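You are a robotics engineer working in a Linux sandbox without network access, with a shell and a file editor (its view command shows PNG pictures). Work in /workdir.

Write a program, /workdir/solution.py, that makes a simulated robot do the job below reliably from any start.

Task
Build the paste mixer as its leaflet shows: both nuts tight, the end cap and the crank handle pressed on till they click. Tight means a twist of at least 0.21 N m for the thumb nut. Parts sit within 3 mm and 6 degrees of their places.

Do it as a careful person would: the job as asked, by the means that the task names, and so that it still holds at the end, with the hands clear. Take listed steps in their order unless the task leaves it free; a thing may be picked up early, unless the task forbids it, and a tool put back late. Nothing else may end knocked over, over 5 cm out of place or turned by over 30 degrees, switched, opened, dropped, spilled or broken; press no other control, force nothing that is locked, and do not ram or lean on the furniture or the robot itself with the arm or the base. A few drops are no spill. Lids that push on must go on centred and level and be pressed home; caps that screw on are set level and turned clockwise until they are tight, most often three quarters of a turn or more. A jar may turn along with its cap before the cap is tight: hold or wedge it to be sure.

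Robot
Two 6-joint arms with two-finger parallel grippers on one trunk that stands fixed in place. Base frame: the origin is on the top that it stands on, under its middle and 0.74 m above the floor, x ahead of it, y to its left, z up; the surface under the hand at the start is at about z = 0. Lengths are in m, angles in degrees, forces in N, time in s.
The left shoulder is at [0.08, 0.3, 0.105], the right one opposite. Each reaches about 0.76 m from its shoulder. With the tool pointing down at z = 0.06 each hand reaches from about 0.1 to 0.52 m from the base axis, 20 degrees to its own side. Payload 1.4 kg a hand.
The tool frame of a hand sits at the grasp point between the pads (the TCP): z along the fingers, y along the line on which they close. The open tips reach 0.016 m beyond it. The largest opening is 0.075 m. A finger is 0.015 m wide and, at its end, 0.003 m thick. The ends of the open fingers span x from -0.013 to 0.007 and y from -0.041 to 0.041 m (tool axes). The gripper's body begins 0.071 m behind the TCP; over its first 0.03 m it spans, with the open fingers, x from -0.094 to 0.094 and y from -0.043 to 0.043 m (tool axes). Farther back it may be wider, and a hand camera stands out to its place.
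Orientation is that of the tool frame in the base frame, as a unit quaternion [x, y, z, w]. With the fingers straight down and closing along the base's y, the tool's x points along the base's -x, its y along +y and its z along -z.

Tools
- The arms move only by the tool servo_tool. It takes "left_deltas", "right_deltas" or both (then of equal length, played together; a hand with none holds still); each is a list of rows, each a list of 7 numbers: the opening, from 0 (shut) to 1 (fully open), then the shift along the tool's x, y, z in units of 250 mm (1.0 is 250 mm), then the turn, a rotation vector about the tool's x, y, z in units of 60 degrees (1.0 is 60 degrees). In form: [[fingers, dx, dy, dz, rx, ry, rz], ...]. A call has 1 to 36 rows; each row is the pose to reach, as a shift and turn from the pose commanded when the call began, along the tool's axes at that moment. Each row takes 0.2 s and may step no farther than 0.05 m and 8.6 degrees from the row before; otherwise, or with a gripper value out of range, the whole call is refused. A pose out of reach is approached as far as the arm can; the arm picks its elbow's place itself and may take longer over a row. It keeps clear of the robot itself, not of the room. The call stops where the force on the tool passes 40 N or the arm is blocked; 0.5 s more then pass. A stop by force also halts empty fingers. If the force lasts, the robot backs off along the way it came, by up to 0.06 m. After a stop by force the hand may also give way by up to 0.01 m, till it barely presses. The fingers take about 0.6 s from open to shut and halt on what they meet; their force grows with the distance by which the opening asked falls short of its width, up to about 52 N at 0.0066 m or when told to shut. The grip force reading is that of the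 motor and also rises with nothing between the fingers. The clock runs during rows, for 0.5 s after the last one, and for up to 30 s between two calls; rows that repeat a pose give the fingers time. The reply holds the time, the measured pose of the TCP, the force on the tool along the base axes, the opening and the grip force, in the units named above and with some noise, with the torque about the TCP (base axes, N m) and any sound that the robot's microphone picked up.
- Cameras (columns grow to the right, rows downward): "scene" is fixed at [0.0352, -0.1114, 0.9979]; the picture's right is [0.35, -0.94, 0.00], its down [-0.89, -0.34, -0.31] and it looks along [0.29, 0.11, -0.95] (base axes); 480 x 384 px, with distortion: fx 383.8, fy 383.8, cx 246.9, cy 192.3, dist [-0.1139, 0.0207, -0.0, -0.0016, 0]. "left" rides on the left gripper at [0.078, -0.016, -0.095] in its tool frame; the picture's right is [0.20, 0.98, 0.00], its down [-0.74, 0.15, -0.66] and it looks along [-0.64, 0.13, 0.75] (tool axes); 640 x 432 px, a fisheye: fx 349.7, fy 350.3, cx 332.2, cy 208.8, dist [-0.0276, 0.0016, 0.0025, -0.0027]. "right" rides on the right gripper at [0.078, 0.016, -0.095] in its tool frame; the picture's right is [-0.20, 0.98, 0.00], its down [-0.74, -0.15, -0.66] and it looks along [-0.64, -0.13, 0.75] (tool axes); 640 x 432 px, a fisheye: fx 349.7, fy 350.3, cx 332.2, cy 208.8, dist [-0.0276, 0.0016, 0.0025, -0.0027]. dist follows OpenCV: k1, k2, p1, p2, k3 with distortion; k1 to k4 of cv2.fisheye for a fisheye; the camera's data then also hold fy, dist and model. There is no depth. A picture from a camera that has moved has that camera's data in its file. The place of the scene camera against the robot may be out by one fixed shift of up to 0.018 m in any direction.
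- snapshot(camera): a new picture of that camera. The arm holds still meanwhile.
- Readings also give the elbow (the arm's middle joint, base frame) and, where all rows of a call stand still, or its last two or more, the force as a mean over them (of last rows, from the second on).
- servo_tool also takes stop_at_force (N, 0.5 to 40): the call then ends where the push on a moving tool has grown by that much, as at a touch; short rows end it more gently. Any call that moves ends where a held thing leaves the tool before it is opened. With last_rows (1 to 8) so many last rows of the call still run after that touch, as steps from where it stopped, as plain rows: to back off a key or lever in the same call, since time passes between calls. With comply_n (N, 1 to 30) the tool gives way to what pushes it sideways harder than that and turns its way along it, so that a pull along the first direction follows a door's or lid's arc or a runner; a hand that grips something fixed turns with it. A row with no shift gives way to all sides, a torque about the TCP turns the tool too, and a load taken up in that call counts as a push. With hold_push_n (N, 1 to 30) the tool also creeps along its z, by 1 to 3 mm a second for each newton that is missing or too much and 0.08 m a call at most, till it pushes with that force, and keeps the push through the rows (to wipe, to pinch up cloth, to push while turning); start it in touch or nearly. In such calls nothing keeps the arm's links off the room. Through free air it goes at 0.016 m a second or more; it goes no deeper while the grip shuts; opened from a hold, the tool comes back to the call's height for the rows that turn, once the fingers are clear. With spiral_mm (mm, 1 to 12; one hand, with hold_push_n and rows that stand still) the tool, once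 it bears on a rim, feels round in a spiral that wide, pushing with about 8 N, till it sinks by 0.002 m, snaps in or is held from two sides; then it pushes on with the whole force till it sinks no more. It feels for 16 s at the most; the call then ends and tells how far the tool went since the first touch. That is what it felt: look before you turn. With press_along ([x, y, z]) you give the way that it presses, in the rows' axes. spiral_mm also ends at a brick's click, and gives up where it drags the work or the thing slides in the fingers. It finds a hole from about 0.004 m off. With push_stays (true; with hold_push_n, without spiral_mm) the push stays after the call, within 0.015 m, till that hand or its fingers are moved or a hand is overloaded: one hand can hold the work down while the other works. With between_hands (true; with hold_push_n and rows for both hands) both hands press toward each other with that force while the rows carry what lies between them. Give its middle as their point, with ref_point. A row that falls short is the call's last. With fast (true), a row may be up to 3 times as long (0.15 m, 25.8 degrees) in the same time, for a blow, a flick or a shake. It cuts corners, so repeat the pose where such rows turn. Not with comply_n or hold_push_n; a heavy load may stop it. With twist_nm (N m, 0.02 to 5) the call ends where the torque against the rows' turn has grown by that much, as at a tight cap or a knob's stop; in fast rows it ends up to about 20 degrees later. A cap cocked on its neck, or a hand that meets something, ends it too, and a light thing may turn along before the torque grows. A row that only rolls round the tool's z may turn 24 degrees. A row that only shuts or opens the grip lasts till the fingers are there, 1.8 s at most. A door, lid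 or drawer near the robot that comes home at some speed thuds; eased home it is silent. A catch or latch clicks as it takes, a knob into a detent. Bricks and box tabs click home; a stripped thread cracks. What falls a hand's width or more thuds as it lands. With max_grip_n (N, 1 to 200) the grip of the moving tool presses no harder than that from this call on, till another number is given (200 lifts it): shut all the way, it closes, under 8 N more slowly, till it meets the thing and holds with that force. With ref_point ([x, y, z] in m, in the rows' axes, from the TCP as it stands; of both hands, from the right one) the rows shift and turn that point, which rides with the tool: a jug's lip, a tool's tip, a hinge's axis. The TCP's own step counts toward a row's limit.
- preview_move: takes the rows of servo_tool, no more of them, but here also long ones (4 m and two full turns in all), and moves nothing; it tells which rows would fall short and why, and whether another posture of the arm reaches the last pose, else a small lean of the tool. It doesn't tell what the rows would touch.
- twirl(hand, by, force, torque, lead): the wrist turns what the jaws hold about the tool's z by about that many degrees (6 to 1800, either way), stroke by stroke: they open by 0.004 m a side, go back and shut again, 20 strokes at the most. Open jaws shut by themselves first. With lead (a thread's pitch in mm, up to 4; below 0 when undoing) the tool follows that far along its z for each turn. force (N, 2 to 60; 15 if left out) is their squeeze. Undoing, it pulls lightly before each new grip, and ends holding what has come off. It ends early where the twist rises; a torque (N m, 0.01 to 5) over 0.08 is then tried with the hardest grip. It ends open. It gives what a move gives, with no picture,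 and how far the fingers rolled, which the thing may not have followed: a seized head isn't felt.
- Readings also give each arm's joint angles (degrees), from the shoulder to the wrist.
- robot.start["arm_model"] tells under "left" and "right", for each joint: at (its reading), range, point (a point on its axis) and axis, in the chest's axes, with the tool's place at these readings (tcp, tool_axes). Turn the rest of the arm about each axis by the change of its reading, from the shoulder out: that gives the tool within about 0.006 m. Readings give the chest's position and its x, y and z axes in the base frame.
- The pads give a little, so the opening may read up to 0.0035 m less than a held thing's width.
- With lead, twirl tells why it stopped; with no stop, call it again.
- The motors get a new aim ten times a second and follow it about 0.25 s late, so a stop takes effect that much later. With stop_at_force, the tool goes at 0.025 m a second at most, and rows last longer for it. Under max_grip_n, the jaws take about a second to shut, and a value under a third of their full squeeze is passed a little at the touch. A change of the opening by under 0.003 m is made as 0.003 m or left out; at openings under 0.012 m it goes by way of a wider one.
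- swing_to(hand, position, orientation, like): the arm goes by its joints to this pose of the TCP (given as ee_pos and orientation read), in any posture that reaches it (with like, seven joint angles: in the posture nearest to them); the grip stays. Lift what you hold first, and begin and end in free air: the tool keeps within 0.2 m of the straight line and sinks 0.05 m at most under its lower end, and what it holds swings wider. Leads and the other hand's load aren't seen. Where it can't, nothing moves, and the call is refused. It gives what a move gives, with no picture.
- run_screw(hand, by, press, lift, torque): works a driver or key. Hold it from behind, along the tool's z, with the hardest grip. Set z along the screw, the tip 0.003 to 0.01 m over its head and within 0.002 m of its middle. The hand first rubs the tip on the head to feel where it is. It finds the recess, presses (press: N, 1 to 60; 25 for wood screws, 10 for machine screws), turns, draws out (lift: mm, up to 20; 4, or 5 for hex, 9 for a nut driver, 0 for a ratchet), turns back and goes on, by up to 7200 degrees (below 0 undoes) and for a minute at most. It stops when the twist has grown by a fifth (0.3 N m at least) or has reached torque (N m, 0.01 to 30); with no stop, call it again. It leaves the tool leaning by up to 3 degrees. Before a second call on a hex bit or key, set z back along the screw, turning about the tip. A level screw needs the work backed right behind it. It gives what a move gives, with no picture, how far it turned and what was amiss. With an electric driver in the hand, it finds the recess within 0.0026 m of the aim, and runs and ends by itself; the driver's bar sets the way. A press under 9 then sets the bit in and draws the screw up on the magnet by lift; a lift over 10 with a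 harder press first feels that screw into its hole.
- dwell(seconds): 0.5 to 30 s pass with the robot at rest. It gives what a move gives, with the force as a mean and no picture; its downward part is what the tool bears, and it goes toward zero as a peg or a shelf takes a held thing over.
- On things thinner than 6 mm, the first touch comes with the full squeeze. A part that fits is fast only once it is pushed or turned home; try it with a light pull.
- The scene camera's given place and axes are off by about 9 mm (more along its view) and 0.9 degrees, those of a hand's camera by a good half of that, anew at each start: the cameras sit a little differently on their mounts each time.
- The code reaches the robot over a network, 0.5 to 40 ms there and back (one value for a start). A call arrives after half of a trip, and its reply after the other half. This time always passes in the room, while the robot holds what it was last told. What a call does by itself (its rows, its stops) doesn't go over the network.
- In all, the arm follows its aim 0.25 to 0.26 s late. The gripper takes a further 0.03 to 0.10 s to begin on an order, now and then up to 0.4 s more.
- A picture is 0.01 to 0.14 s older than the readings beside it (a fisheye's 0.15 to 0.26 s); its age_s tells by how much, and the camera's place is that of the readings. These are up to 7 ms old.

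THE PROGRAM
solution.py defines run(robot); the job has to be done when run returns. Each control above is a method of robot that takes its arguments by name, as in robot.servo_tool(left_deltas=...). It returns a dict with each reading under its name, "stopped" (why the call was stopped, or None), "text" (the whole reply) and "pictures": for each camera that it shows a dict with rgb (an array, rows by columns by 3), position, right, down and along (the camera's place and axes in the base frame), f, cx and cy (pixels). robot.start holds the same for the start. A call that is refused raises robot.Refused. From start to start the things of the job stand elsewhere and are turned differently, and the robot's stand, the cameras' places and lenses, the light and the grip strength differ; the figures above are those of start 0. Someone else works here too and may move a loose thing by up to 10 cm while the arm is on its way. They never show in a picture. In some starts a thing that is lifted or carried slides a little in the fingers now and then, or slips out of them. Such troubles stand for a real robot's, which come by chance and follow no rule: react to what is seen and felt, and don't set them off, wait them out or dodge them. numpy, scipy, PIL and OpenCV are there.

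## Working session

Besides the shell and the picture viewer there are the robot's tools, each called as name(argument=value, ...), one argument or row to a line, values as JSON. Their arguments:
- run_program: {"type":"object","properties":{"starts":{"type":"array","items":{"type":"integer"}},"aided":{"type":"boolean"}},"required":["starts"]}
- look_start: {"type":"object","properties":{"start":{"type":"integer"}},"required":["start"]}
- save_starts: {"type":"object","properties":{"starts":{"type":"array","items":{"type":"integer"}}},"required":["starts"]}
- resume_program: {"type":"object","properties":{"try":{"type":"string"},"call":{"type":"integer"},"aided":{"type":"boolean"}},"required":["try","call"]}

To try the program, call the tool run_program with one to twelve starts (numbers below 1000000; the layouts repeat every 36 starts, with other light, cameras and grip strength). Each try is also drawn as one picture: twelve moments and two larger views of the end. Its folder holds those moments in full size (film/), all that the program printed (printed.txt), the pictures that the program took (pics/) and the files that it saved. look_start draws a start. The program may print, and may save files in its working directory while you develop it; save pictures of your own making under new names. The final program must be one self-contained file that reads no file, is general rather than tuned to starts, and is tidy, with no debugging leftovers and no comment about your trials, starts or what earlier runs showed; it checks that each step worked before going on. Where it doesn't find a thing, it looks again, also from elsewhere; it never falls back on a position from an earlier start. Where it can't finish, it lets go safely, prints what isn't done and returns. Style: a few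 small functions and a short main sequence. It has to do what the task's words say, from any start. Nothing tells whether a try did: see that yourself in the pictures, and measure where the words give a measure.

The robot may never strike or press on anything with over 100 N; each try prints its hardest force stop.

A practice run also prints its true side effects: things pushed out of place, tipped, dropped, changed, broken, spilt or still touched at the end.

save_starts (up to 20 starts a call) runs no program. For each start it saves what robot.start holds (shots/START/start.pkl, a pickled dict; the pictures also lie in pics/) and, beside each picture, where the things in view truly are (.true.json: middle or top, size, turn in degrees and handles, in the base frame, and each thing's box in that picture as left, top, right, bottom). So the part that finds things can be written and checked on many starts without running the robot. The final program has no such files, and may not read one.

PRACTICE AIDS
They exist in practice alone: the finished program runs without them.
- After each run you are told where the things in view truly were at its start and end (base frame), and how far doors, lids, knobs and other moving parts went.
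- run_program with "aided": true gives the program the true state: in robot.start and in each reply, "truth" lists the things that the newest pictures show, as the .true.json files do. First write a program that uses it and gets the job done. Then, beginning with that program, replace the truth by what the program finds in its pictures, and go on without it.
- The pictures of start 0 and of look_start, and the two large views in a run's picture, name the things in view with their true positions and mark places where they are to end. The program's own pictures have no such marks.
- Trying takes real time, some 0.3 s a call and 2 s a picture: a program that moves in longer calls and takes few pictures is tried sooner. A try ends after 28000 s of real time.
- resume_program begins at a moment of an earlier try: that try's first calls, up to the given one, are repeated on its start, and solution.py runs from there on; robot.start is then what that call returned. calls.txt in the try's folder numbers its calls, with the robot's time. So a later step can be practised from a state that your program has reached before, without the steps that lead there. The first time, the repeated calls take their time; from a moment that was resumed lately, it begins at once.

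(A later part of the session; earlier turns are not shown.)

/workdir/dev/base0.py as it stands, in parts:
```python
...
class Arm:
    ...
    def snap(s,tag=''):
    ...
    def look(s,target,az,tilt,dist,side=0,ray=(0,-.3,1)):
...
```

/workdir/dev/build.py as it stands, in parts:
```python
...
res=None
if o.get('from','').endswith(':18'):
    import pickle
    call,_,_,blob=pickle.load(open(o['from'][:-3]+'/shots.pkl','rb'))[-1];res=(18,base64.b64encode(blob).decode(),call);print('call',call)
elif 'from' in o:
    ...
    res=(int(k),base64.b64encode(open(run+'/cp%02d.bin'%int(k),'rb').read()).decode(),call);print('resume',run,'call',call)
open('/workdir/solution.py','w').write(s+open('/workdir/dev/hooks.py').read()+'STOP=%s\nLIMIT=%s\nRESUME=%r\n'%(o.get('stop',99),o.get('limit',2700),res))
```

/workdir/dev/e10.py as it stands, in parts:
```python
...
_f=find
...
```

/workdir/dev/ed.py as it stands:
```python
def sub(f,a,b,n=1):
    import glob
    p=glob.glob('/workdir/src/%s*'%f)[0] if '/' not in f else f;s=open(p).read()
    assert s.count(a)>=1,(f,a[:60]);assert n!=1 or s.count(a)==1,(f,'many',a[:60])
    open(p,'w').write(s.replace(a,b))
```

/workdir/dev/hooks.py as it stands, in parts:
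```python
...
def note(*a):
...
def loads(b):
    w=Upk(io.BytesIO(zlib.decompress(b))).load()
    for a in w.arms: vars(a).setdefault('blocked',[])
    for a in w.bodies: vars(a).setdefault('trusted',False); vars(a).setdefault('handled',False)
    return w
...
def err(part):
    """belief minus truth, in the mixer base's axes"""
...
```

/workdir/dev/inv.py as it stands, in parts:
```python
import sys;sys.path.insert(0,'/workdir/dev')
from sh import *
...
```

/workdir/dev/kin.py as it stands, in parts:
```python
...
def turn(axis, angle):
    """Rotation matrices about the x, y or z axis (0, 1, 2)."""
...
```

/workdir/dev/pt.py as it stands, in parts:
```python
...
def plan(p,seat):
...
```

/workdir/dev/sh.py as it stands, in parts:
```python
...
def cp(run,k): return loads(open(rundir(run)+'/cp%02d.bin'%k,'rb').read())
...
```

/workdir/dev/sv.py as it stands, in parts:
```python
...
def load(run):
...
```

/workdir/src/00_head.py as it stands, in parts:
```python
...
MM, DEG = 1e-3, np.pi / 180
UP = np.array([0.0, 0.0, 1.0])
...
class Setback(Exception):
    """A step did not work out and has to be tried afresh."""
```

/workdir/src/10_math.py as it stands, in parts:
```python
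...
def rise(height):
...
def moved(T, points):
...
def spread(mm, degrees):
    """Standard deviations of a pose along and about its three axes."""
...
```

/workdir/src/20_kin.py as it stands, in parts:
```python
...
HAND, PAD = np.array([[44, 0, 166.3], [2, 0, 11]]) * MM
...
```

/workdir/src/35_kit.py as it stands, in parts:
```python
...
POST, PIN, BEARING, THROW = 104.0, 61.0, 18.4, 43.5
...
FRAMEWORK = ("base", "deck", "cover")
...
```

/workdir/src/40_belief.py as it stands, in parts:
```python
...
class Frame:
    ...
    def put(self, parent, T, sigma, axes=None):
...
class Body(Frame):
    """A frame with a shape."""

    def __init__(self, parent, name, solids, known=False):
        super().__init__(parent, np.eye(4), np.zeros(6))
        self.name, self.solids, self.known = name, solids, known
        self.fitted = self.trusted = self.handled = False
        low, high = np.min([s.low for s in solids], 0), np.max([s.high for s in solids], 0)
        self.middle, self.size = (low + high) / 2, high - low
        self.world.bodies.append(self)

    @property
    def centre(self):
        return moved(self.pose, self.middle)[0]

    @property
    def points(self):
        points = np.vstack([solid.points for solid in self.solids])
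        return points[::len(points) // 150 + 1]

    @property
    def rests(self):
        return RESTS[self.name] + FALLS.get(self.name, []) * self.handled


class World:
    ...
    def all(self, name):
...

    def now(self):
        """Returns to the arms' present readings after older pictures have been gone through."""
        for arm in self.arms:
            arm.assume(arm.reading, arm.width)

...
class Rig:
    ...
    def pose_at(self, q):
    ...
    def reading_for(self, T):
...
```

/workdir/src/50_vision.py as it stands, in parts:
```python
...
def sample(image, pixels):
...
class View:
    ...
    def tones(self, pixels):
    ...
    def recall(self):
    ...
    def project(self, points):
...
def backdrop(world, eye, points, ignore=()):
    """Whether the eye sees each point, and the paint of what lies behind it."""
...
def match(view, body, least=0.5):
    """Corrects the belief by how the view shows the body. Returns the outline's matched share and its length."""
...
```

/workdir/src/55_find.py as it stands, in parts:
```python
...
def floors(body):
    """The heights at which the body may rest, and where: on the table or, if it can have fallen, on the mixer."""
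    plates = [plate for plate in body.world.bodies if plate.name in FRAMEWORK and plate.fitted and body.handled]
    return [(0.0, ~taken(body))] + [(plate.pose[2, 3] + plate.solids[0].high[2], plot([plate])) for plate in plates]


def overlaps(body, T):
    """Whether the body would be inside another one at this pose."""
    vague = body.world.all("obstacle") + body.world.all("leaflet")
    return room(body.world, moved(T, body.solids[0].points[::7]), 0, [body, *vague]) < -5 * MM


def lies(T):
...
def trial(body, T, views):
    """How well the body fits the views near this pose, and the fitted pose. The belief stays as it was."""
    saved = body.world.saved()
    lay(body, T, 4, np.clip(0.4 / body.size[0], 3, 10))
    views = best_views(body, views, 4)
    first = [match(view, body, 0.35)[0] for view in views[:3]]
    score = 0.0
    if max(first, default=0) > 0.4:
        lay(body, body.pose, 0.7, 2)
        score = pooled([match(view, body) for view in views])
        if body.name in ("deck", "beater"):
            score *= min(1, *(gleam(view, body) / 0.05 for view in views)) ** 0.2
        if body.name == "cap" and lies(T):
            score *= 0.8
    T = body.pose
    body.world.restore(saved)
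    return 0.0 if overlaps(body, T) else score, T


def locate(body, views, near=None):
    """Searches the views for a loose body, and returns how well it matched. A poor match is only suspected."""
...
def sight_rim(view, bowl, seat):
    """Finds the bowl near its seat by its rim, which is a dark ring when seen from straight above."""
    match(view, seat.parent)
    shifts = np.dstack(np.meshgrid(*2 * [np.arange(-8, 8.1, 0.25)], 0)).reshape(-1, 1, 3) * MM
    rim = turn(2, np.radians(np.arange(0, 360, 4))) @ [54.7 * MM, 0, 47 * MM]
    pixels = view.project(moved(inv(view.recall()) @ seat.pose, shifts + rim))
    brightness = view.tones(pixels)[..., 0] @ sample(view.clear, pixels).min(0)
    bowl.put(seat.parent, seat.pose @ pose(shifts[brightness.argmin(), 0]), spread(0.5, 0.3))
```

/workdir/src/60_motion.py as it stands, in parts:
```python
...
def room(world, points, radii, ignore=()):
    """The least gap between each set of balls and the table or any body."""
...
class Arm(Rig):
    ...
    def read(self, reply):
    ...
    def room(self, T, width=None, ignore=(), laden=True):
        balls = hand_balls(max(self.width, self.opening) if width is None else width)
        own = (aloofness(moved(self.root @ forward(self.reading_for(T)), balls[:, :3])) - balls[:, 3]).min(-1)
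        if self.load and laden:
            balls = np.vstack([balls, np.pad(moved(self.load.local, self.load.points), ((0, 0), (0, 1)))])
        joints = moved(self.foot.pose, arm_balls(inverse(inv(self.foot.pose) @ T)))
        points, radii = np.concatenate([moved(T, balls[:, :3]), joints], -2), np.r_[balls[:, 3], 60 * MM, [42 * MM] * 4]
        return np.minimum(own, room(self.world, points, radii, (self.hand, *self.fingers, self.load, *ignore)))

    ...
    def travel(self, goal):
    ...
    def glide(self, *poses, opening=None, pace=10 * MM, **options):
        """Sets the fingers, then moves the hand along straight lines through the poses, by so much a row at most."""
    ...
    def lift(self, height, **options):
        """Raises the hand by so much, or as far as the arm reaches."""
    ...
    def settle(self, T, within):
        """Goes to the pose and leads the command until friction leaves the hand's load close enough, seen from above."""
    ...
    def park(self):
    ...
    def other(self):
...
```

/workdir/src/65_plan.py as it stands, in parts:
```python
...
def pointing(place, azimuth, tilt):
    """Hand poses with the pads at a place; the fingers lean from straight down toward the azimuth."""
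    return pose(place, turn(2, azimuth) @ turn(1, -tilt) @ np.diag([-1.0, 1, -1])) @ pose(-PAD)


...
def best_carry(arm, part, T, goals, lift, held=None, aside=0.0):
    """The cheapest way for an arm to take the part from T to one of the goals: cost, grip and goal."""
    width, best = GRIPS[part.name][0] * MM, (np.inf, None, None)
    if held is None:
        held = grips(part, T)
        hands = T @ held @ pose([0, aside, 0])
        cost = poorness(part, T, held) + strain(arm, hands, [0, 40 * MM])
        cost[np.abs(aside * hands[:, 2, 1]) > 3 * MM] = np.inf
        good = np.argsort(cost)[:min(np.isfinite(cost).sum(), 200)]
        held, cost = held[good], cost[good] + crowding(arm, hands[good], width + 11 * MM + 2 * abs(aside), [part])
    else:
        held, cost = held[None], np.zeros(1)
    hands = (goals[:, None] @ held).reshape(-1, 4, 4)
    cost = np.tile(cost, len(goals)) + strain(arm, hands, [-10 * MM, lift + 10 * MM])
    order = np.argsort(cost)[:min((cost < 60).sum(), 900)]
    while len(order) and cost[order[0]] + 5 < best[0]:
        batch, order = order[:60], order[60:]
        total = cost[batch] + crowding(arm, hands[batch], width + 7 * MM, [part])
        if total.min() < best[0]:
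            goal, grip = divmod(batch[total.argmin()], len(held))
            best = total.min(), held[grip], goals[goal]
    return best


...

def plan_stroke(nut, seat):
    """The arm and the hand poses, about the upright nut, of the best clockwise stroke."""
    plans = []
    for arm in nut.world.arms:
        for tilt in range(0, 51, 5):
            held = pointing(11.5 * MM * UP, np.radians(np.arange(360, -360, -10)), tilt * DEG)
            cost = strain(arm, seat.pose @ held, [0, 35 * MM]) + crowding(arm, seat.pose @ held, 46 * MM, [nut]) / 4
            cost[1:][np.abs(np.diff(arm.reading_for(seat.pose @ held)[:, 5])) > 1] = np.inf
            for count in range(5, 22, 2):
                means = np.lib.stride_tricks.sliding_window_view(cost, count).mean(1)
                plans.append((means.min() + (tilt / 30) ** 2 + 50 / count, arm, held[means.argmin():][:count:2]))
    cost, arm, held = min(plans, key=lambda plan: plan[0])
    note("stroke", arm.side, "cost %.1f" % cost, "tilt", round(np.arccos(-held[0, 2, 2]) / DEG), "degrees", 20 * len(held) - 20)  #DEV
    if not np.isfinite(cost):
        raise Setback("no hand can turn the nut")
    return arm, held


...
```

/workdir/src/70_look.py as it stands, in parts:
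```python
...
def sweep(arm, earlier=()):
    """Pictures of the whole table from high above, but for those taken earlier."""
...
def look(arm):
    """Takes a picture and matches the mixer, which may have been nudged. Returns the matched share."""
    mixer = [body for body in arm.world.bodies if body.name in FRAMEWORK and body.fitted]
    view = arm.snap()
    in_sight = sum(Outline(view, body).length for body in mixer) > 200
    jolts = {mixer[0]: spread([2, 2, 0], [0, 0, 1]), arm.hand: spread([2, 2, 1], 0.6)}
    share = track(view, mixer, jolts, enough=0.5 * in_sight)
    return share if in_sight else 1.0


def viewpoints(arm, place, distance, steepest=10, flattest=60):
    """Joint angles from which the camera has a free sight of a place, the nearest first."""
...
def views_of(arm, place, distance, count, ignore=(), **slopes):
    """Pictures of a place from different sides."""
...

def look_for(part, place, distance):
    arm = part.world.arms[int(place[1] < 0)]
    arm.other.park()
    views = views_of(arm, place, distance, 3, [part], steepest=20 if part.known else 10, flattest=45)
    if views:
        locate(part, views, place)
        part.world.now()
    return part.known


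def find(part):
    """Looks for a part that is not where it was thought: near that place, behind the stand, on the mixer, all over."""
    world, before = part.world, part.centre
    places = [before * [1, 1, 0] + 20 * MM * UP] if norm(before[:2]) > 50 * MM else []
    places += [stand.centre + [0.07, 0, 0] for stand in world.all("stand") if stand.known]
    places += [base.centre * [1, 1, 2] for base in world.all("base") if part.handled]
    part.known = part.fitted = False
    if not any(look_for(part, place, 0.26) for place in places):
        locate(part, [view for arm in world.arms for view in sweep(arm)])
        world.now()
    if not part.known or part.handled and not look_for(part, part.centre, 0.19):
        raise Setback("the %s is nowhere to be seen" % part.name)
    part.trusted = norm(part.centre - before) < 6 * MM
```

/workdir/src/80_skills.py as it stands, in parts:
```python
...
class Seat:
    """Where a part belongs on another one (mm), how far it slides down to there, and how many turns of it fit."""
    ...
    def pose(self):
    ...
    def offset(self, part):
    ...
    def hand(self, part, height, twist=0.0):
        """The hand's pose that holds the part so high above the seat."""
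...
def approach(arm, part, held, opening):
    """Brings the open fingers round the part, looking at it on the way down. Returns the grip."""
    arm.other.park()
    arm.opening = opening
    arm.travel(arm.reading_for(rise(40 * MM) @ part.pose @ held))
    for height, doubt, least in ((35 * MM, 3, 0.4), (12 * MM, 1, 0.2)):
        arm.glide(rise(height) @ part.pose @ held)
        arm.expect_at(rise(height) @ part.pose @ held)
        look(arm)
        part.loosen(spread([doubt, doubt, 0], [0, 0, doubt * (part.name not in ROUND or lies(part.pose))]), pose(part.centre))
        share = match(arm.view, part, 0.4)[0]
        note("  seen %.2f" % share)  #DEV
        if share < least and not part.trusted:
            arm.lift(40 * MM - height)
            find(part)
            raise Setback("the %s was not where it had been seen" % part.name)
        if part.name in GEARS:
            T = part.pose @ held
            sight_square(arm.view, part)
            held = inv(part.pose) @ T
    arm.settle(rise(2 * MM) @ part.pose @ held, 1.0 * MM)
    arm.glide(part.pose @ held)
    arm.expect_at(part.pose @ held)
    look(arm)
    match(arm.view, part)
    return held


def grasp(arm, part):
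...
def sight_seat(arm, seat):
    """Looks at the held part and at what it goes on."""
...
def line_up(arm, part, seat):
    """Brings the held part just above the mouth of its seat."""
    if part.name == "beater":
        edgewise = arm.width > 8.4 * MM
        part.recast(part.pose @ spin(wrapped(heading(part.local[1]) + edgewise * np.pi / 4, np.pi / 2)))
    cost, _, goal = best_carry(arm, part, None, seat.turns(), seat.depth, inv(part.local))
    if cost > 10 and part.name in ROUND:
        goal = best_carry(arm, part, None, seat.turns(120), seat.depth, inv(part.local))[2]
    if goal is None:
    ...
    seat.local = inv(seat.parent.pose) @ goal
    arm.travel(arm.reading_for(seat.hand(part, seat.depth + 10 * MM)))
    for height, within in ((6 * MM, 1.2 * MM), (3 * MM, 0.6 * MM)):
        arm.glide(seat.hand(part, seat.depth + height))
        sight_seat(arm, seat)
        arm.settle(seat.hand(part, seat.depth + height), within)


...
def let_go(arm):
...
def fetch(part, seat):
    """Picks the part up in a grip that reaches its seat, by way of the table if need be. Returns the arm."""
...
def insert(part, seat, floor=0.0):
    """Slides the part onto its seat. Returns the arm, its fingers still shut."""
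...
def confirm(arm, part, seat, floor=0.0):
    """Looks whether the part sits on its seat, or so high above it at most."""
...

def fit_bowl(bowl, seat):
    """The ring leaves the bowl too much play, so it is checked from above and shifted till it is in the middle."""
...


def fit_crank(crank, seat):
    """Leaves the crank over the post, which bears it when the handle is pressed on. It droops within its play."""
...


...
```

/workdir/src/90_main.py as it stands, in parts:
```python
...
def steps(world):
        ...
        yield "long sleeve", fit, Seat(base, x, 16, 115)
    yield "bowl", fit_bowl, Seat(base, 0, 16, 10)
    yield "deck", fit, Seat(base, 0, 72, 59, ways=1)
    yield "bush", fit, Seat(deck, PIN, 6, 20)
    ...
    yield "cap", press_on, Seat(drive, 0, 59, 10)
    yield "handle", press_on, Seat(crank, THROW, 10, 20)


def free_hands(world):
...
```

```bash
cd /workdir && cat src/50_vision.py; grep -h -A6 TESTDROP runs/035_start8[04567]/out.txt | grep -E "TESTDROP|locate|FOUND" | cut -c1-170 | head -50
```

```text
# ---------------------------------------------------------------- seeing

OPPONENT = np.float32([[0.15, 0.15, 0.15], [1, -1, 0], [0.45, 0.45, -0.9]])


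def tone(rgb):
    """Brightness, redness and yellowness on a log scale, where light and colour cast only add a constant."""
    return np.log(np.float32(rgb) + 12) @ OPPONENT.T


def sample(image, pixels):
    return cv2.remap(image, np.float32(pixels), None, cv2.INTER_LINEAR, borderMode=cv2.BORDER_REPLICATE)


def likeness(seen, expected):
    """1 where a step in tone is the expected one, 0 where there is none, below 0 where it is the reverse."""
    dot = lambda a, b: np.einsum("...c,...c->...", a, b)
    return 2 * dot(seen, expected) / (dot(seen, seen) + dot(expected, expected))


class View:
    """A picture of a hand camera, with the arm's readings at that time."""

    def __init__(self, arm, picture):
        self.arm, self.reading, self.width = arm, arm.reading, arm.width
        self.focal, self.axis = np.array([picture["f"], picture["fy"]]), np.array([picture["cx"], picture["cy"]])
        self.lens = np.r_[picture["dist"][::-1], 1]
        self.rgb = np.ascontiguousarray(picture["rgb"], np.uint8)
        self.soft = cv2.GaussianBlur(self.rgb, (0, 0), 0.8)
        self.clear = np.uint8(self.shows(np.indices(self.rgb.shape[1::-1]).T)).copy()
        for body in arm.fingers:
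            points = np.vstack([solid.points for solid in body.solids])
            pixels = np.int32(self.project(moved(inv(arm.camera.local) @ body.local, points)))
            for z in np.arange(-0.06, 0.02, 0.01):
                cv2.fillConvexPoly(self.clear, cv2.convexHull(pixels[np.abs(points[:, 2] - z) < 0.009]), 0)
        rail = np.c_[np.full(9, 0.01), np.linspace(-0.08, 0.08, 9), np.full(9, -0.055)]
        rail = self.project(moved(inv(arm.camera.local), rail))
        cv2.fillPoly(self.clear, [np.int32(np.vstack([rail, rail[::-1] + [0, 300]]))], 0)
        self.clear = cv2.erode(self.clear, np.ones((9, 9)))
        self.gain = np.float32(GREY / (np.median(self.rgb[self.clear > 0][::50], 0) + 1))

    def tones(self, pixels):
        return tone(sample(self.soft, pixels) * self.gain)

    def recall(self):
        self.arm.assume(self.reading, self.width)
        return self.arm.camera.pose

    def project(self, points):
        out = np.hypot(points[..., 0], points[..., 1]) + 1e-12
        angle = np.arctan2(out, points[..., 2])
        bent = angle * np.polyval(self.lens, np.minimum(angle, 1.3) ** 2)
        return points[..., :2] * (bent / out)[..., None] * self.focal + self.axis

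    def shows(self, pixels, border=5):
        inside = (pixels > border) & (pixels < np.array(self.rgb.shape[1::-1]) - border)
        return inside.all(-1) & (norm((pixels - self.axis) / self.focal, axis=-1) < 0.98)


class Outline:
    """The edges of a body that a view ought to show, each with the step in tone across it."""

    def __init__(self, view, body, solids=None):
        camera, T = view.recall(), body.pose
        self.view, self.body, self.base = view, body, inv(camera) @ T
        solids = [solid for solid in solids or body.solids if solid.paint]
        pieces = [solid.outline(inv(self.base)[:3, 3]) for solid in solids]
        points, tangents, normals = (np.vstack(a) for a in zip(*pieces))
        paints = np.repeat([solid.paint for solid in solids], [len(p[0]) for p in pieces], 0)
        pixels, ahead, beside = (view.project(moved(self.base, points + d)) for d in (0, tangents, 0.1 * MM * normals))
        clear, behind = backdrop(body.world, camera[:3, 3], moved(T, points + 0.6 * MM * normals))
        steps = tone(paints) - tone(behind)
        keep = clear & view.shows(pixels) & (norm(steps, axis=1) > 0.1)
        across = unit((ahead - pixels)[:, ::-1] * [1, -1])
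        across *= np.sign(np.sum(across * (beside - pixels), 1, keepdims=True))
        self.points, self.across, self.steps = points[keep], across[keep], steps[keep]
        self.lengths = np.minimum(norm(ahead - pixels, axis=1), 6)[keep]
        self.length = self.lengths.sum()

    def placed(self, twist):
        """The points' pixels once the body has moved by a twist, and how they follow a further one."""
        twists = twist + np.vstack([np.zeros(6), 1e-5 * np.eye(6)])
        pixels = self.view.project(moved(self.base @ from_twist(twists), self.points))
        return pixels[0], (pixels[1:] - pixels[0]) / 1e-5

    def search(self, doubt):
        """The best of many poses within the doubt, found by narrowing in on the good ones."""
        values, vectors = np.linalg.eigh(doubt)
        root = (vectors * np.sqrt(np.abs(values))).T
        some = np.searchsorted(np.cumsum(self.lengths), (np.arange(90) + 0.5) / 90 * self.length)
        best, scatter = np.zeros(6), 2.25 * np.eye(6)
        for _ in range(8):
            pixels, J = self.placed(best @ root)
            pixels, J, across = pixels[some], np.tensordot(root, J[:, some], 1), self.across[some]
            slide = np.einsum("knc,nc->nk", J, across)
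            reach = np.sqrt(np.mean(np.sum(slide @ scatter * slide, 1)))
            if reach < 1.2:
                break
            tries = RANDOM.multivariate_normal(np.zeros(6), scatter, 300)
            at, apart = pixels + np.tensordot(tries, J, 1), np.clip(reach / 3, 1.5, 12) * across
            seen = self.view.tones(at - apart) - self.view.tones(at + apart)
            scores = likeness(seen, self.steps[some]).mean(1) - 0.004 * np.sum((best + tries) ** 2, 1)
            good = tries[np.argsort(-scores)[:24]]
            best, scatter = best + good[:8].mean(0), np.cov(good.T) + 0.02 * scatter
        return best @ root

    def edges(self, pixels, reach):
        """How far out from each pixel its edge lies, and whether there is one."""
        offsets = np.arange(-reach - 3, reach + 3.1, 0.5)
        colours = sample(self.view.rgb, pixels[:, None] + offsets[:, None] * self.across[:, None]) * self.view.gain
        tones = tone(gaussian_filter1d(colours, 1.2, axis=1))
        steps = tones[:, 3:-9] - tones[:, 9:-3]
        strength = np.einsum("nkc,nc->nk", steps, unit(self.steps))
        rows, peak = np.arange(len(pixels)), (strength * (1 - 0.3 * (offsets[6:-6] / reach) ** 2)).argmax(1)
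        window = colours[rows[:, None], peak[:, None] + np.arange(13)] @ OPPONENT.T
        profile = np.einsum("nkc,nc->nk", window, window[:, -4:].mean(1) - window[:, :4].mean(1))
        slope = np.maximum(gaussian_filter1d(profile, 1, axis=1, order=1), 0) ** 2 + 1e-9
        out = offsets[peak] + slope @ np.arange(13) / slope.sum(1) / 2 + 0.4 * norm(self.steps[:, 1:], axis=1)
        return out, (likeness(steps[rows, peak], self.steps) > 0.3) & (np.abs(out) < reach)

    def fit(self, doubt):
        """Lays the outline on the picture's edges and returns the share of it that found one."""
        if self.length < 25:
            return 0.0
        self.twist = self.search(doubt)
        for reach in (4, 3, 2.5):
            pixels, J = self.placed(self.twist)
            out, found = self.edges(pixels, reach)
            A = np.einsum("knc,nc->nk", J, self.across)
            wanted = out + A @ self.twist
            for _ in range(3):
                weights = found * self.lengths / (1 + (out / (reach / 4)) ** 2) ** 2 * 60 / (self.length + 150)
                swell = weights / (weights.sum() + 0.35**-2)
                B = (A - swell @ A).T * weights
                self.information, self.pull = B @ A, B @ wanted
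                self.twist = np.linalg.solve(np.eye(6) + doubt @ self.information, doubt @ self.pull)
                out = wanted - A @ self.twist
                self.swell = swell @ out
                out -= swell @ out
        self.good, self.out = found & (np.abs(out) < 1.0), out
        return self.lengths @ self.good / self.length


def backdrop(world, eye, points, ignore=()):
    """Whether the eye sees each point, and the paint of what lies behind it."""
    (front, depth), paint = np.full((2, len(points)), np.inf), np.tile(GREY, (len(points), 1))
    rays = unit(points - eye)
    for body in world.bodies:
        if body.known and body not in ignore:
            to_body = inv(body.pose)
            origin = moved(to_body, eye)[0]
            toward = (body.middle - origin) @ to_body[:3, :3]
            near = np.flatnonzero(toward @ toward - np.maximum(rays @ toward, 0) ** 2 < body.size @ body.size / 4)
            for solid in body.solids if len(near) else []:
                hit = solid.hit(origin, moved(to_body, points[near]))
                front[near], first = np.minimum(front[near], hit), hit < depth[near]
                if solid.paint:
                    depth[near[first]], paint[near[first]] = hit[first], solid.paint
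    return (1 - front) * norm(points - eye, axis=1) < 4 * MM, paint


def match(view, body, least=0.5):
    """Corrects the belief by how the view shows the body. Returns the outline's matched share and its length."""
    outline = Outline(view, body)
    share = outline.fit(body.doubt(view.arm.camera)) / FAINT.get(body.name, 1)
    if share > least:
        trust = 0.02 if body.name == "bowl" else 1
        body.world.update(body.against(view.arm.camera), trust * outline.information, trust * outline.pull)
    return share, outline.length


def pooled(matches):
    """The matched share of several outlines together."""
    share, length = np.reshape(matches, (-1, 2)).T
    return share @ length / (length.sum() + 1)


def track(view, bodies, jolts, axes=None, enough=0.5):
    """Matches bodies where frames may have had jolts; these are believed only if they halve a large misfit."""
    world = view.arm.world
    before = world.saved()
    calm = pooled([match(view, body) for body in bodies])
    best = calm, world.saved()
    for _ in range(2 * (calm < enough)):
        world.restore(before)
        for scale in (1, 0.25):
            for frame, jolt in jolts.items():
                frame.loosen(scale * jolt, axes)
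            share = pooled([match(view, body, 0.35) for body in bodies])
        if min(share, 1) > max(best[0], (1 + calm) / 2):
            note("  jolt", bodies[0].name, "%.2f -> %.2f" % (best[0], share))  #DEV
            best = share, world.saved()
    world.restore(best[1])
    return best[0]
[747] !! TESTDROP nut at [ -6.9 108. 107.8]
[756] locate nut 0.92 (array([504.9, 29.6, 14. ]), False)
[765] locate nut 0.88 (array([505., 31., 14.]), False)
[765] FOUND nut True [ 3.1 140.7 7.1] | err [0.1 0.7 0.1] tilt 180/180
[774] locate nut 0.91 (array([504.8, 30.4, 14. ]), False)
[824] !! TESTDROP nut at [-25.8 -56.7 114.8]
[833] locate nut 0.89 (array([250.1, 135.5, 0. ]), False)
[842] locate nut 0.82 (array([249.8, 135.5, 0. ]), False)
[842] FOUND nut True [ -51.4 -115.7 7. ] | err [-0.5 1.1 0. ] tilt 0/0
[981] !! TESTDROP nut at [197. 129.5 102.9]
[984] locate nut 0.85 (array([346.8, 3.9, 30.7]), True)
[992] locate nut 0.66 (array([327.6, 149.5, 30.6]), True)
[992] FOUND nut True [-69.2 -31.8 30.6] | err [ 34.8 -31.2 -89.4] tilt 90/0
[1001] locate nut 0.72 (array([368.9, 184.3, 113.5]), False)
[732] !! TESTDROP nut at [171.8 17.4 241.1]
[741] locate nut 0.95 (array([418.8, -39.5, 14. ]), False)
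[751] locate nut 0.89 (array([417.4, -37.8, 14. ]), False)
[751] FOUND nut True [267. 62.8 7.1] | err [-0. -1.2 0.1] tilt 180/180
[760] locate nut 0.96 (array([418.4, -38.8, 14. ]), False)
[887] !! TESTDROP nut at [115.8 19. 152.2]
[897] locate nut 0.85 (array([507.9, -83.1, 14.7]), True)
[907] locate nut 0.99 (array([ 364.6, -184.6, 14. ]), False)
[907] FOUND nut True [289.4 34.8 7.1] | err [ 394. 34.9 -112.9] tilt 180/0
[916] locate nut 0.91 (array([ 365.7, -184. , 14. ]), False)
[749] !! TESTDROP nut at [152.7 19.6 135.5]
[759] locate nut 0.96 (array([ 512.2, -154.7, 14.7]), True)
[768] locate nut 0.47 (array([479.4, 22.4, 14.7]), True)
[768] FOUND nut False [118.1 100.8 14.8] | err [-15.7 86.4 -1.2] tilt 90/127
[779] locate nut 0.34 (array([390.4, -10.5, 14.7]), True)
```

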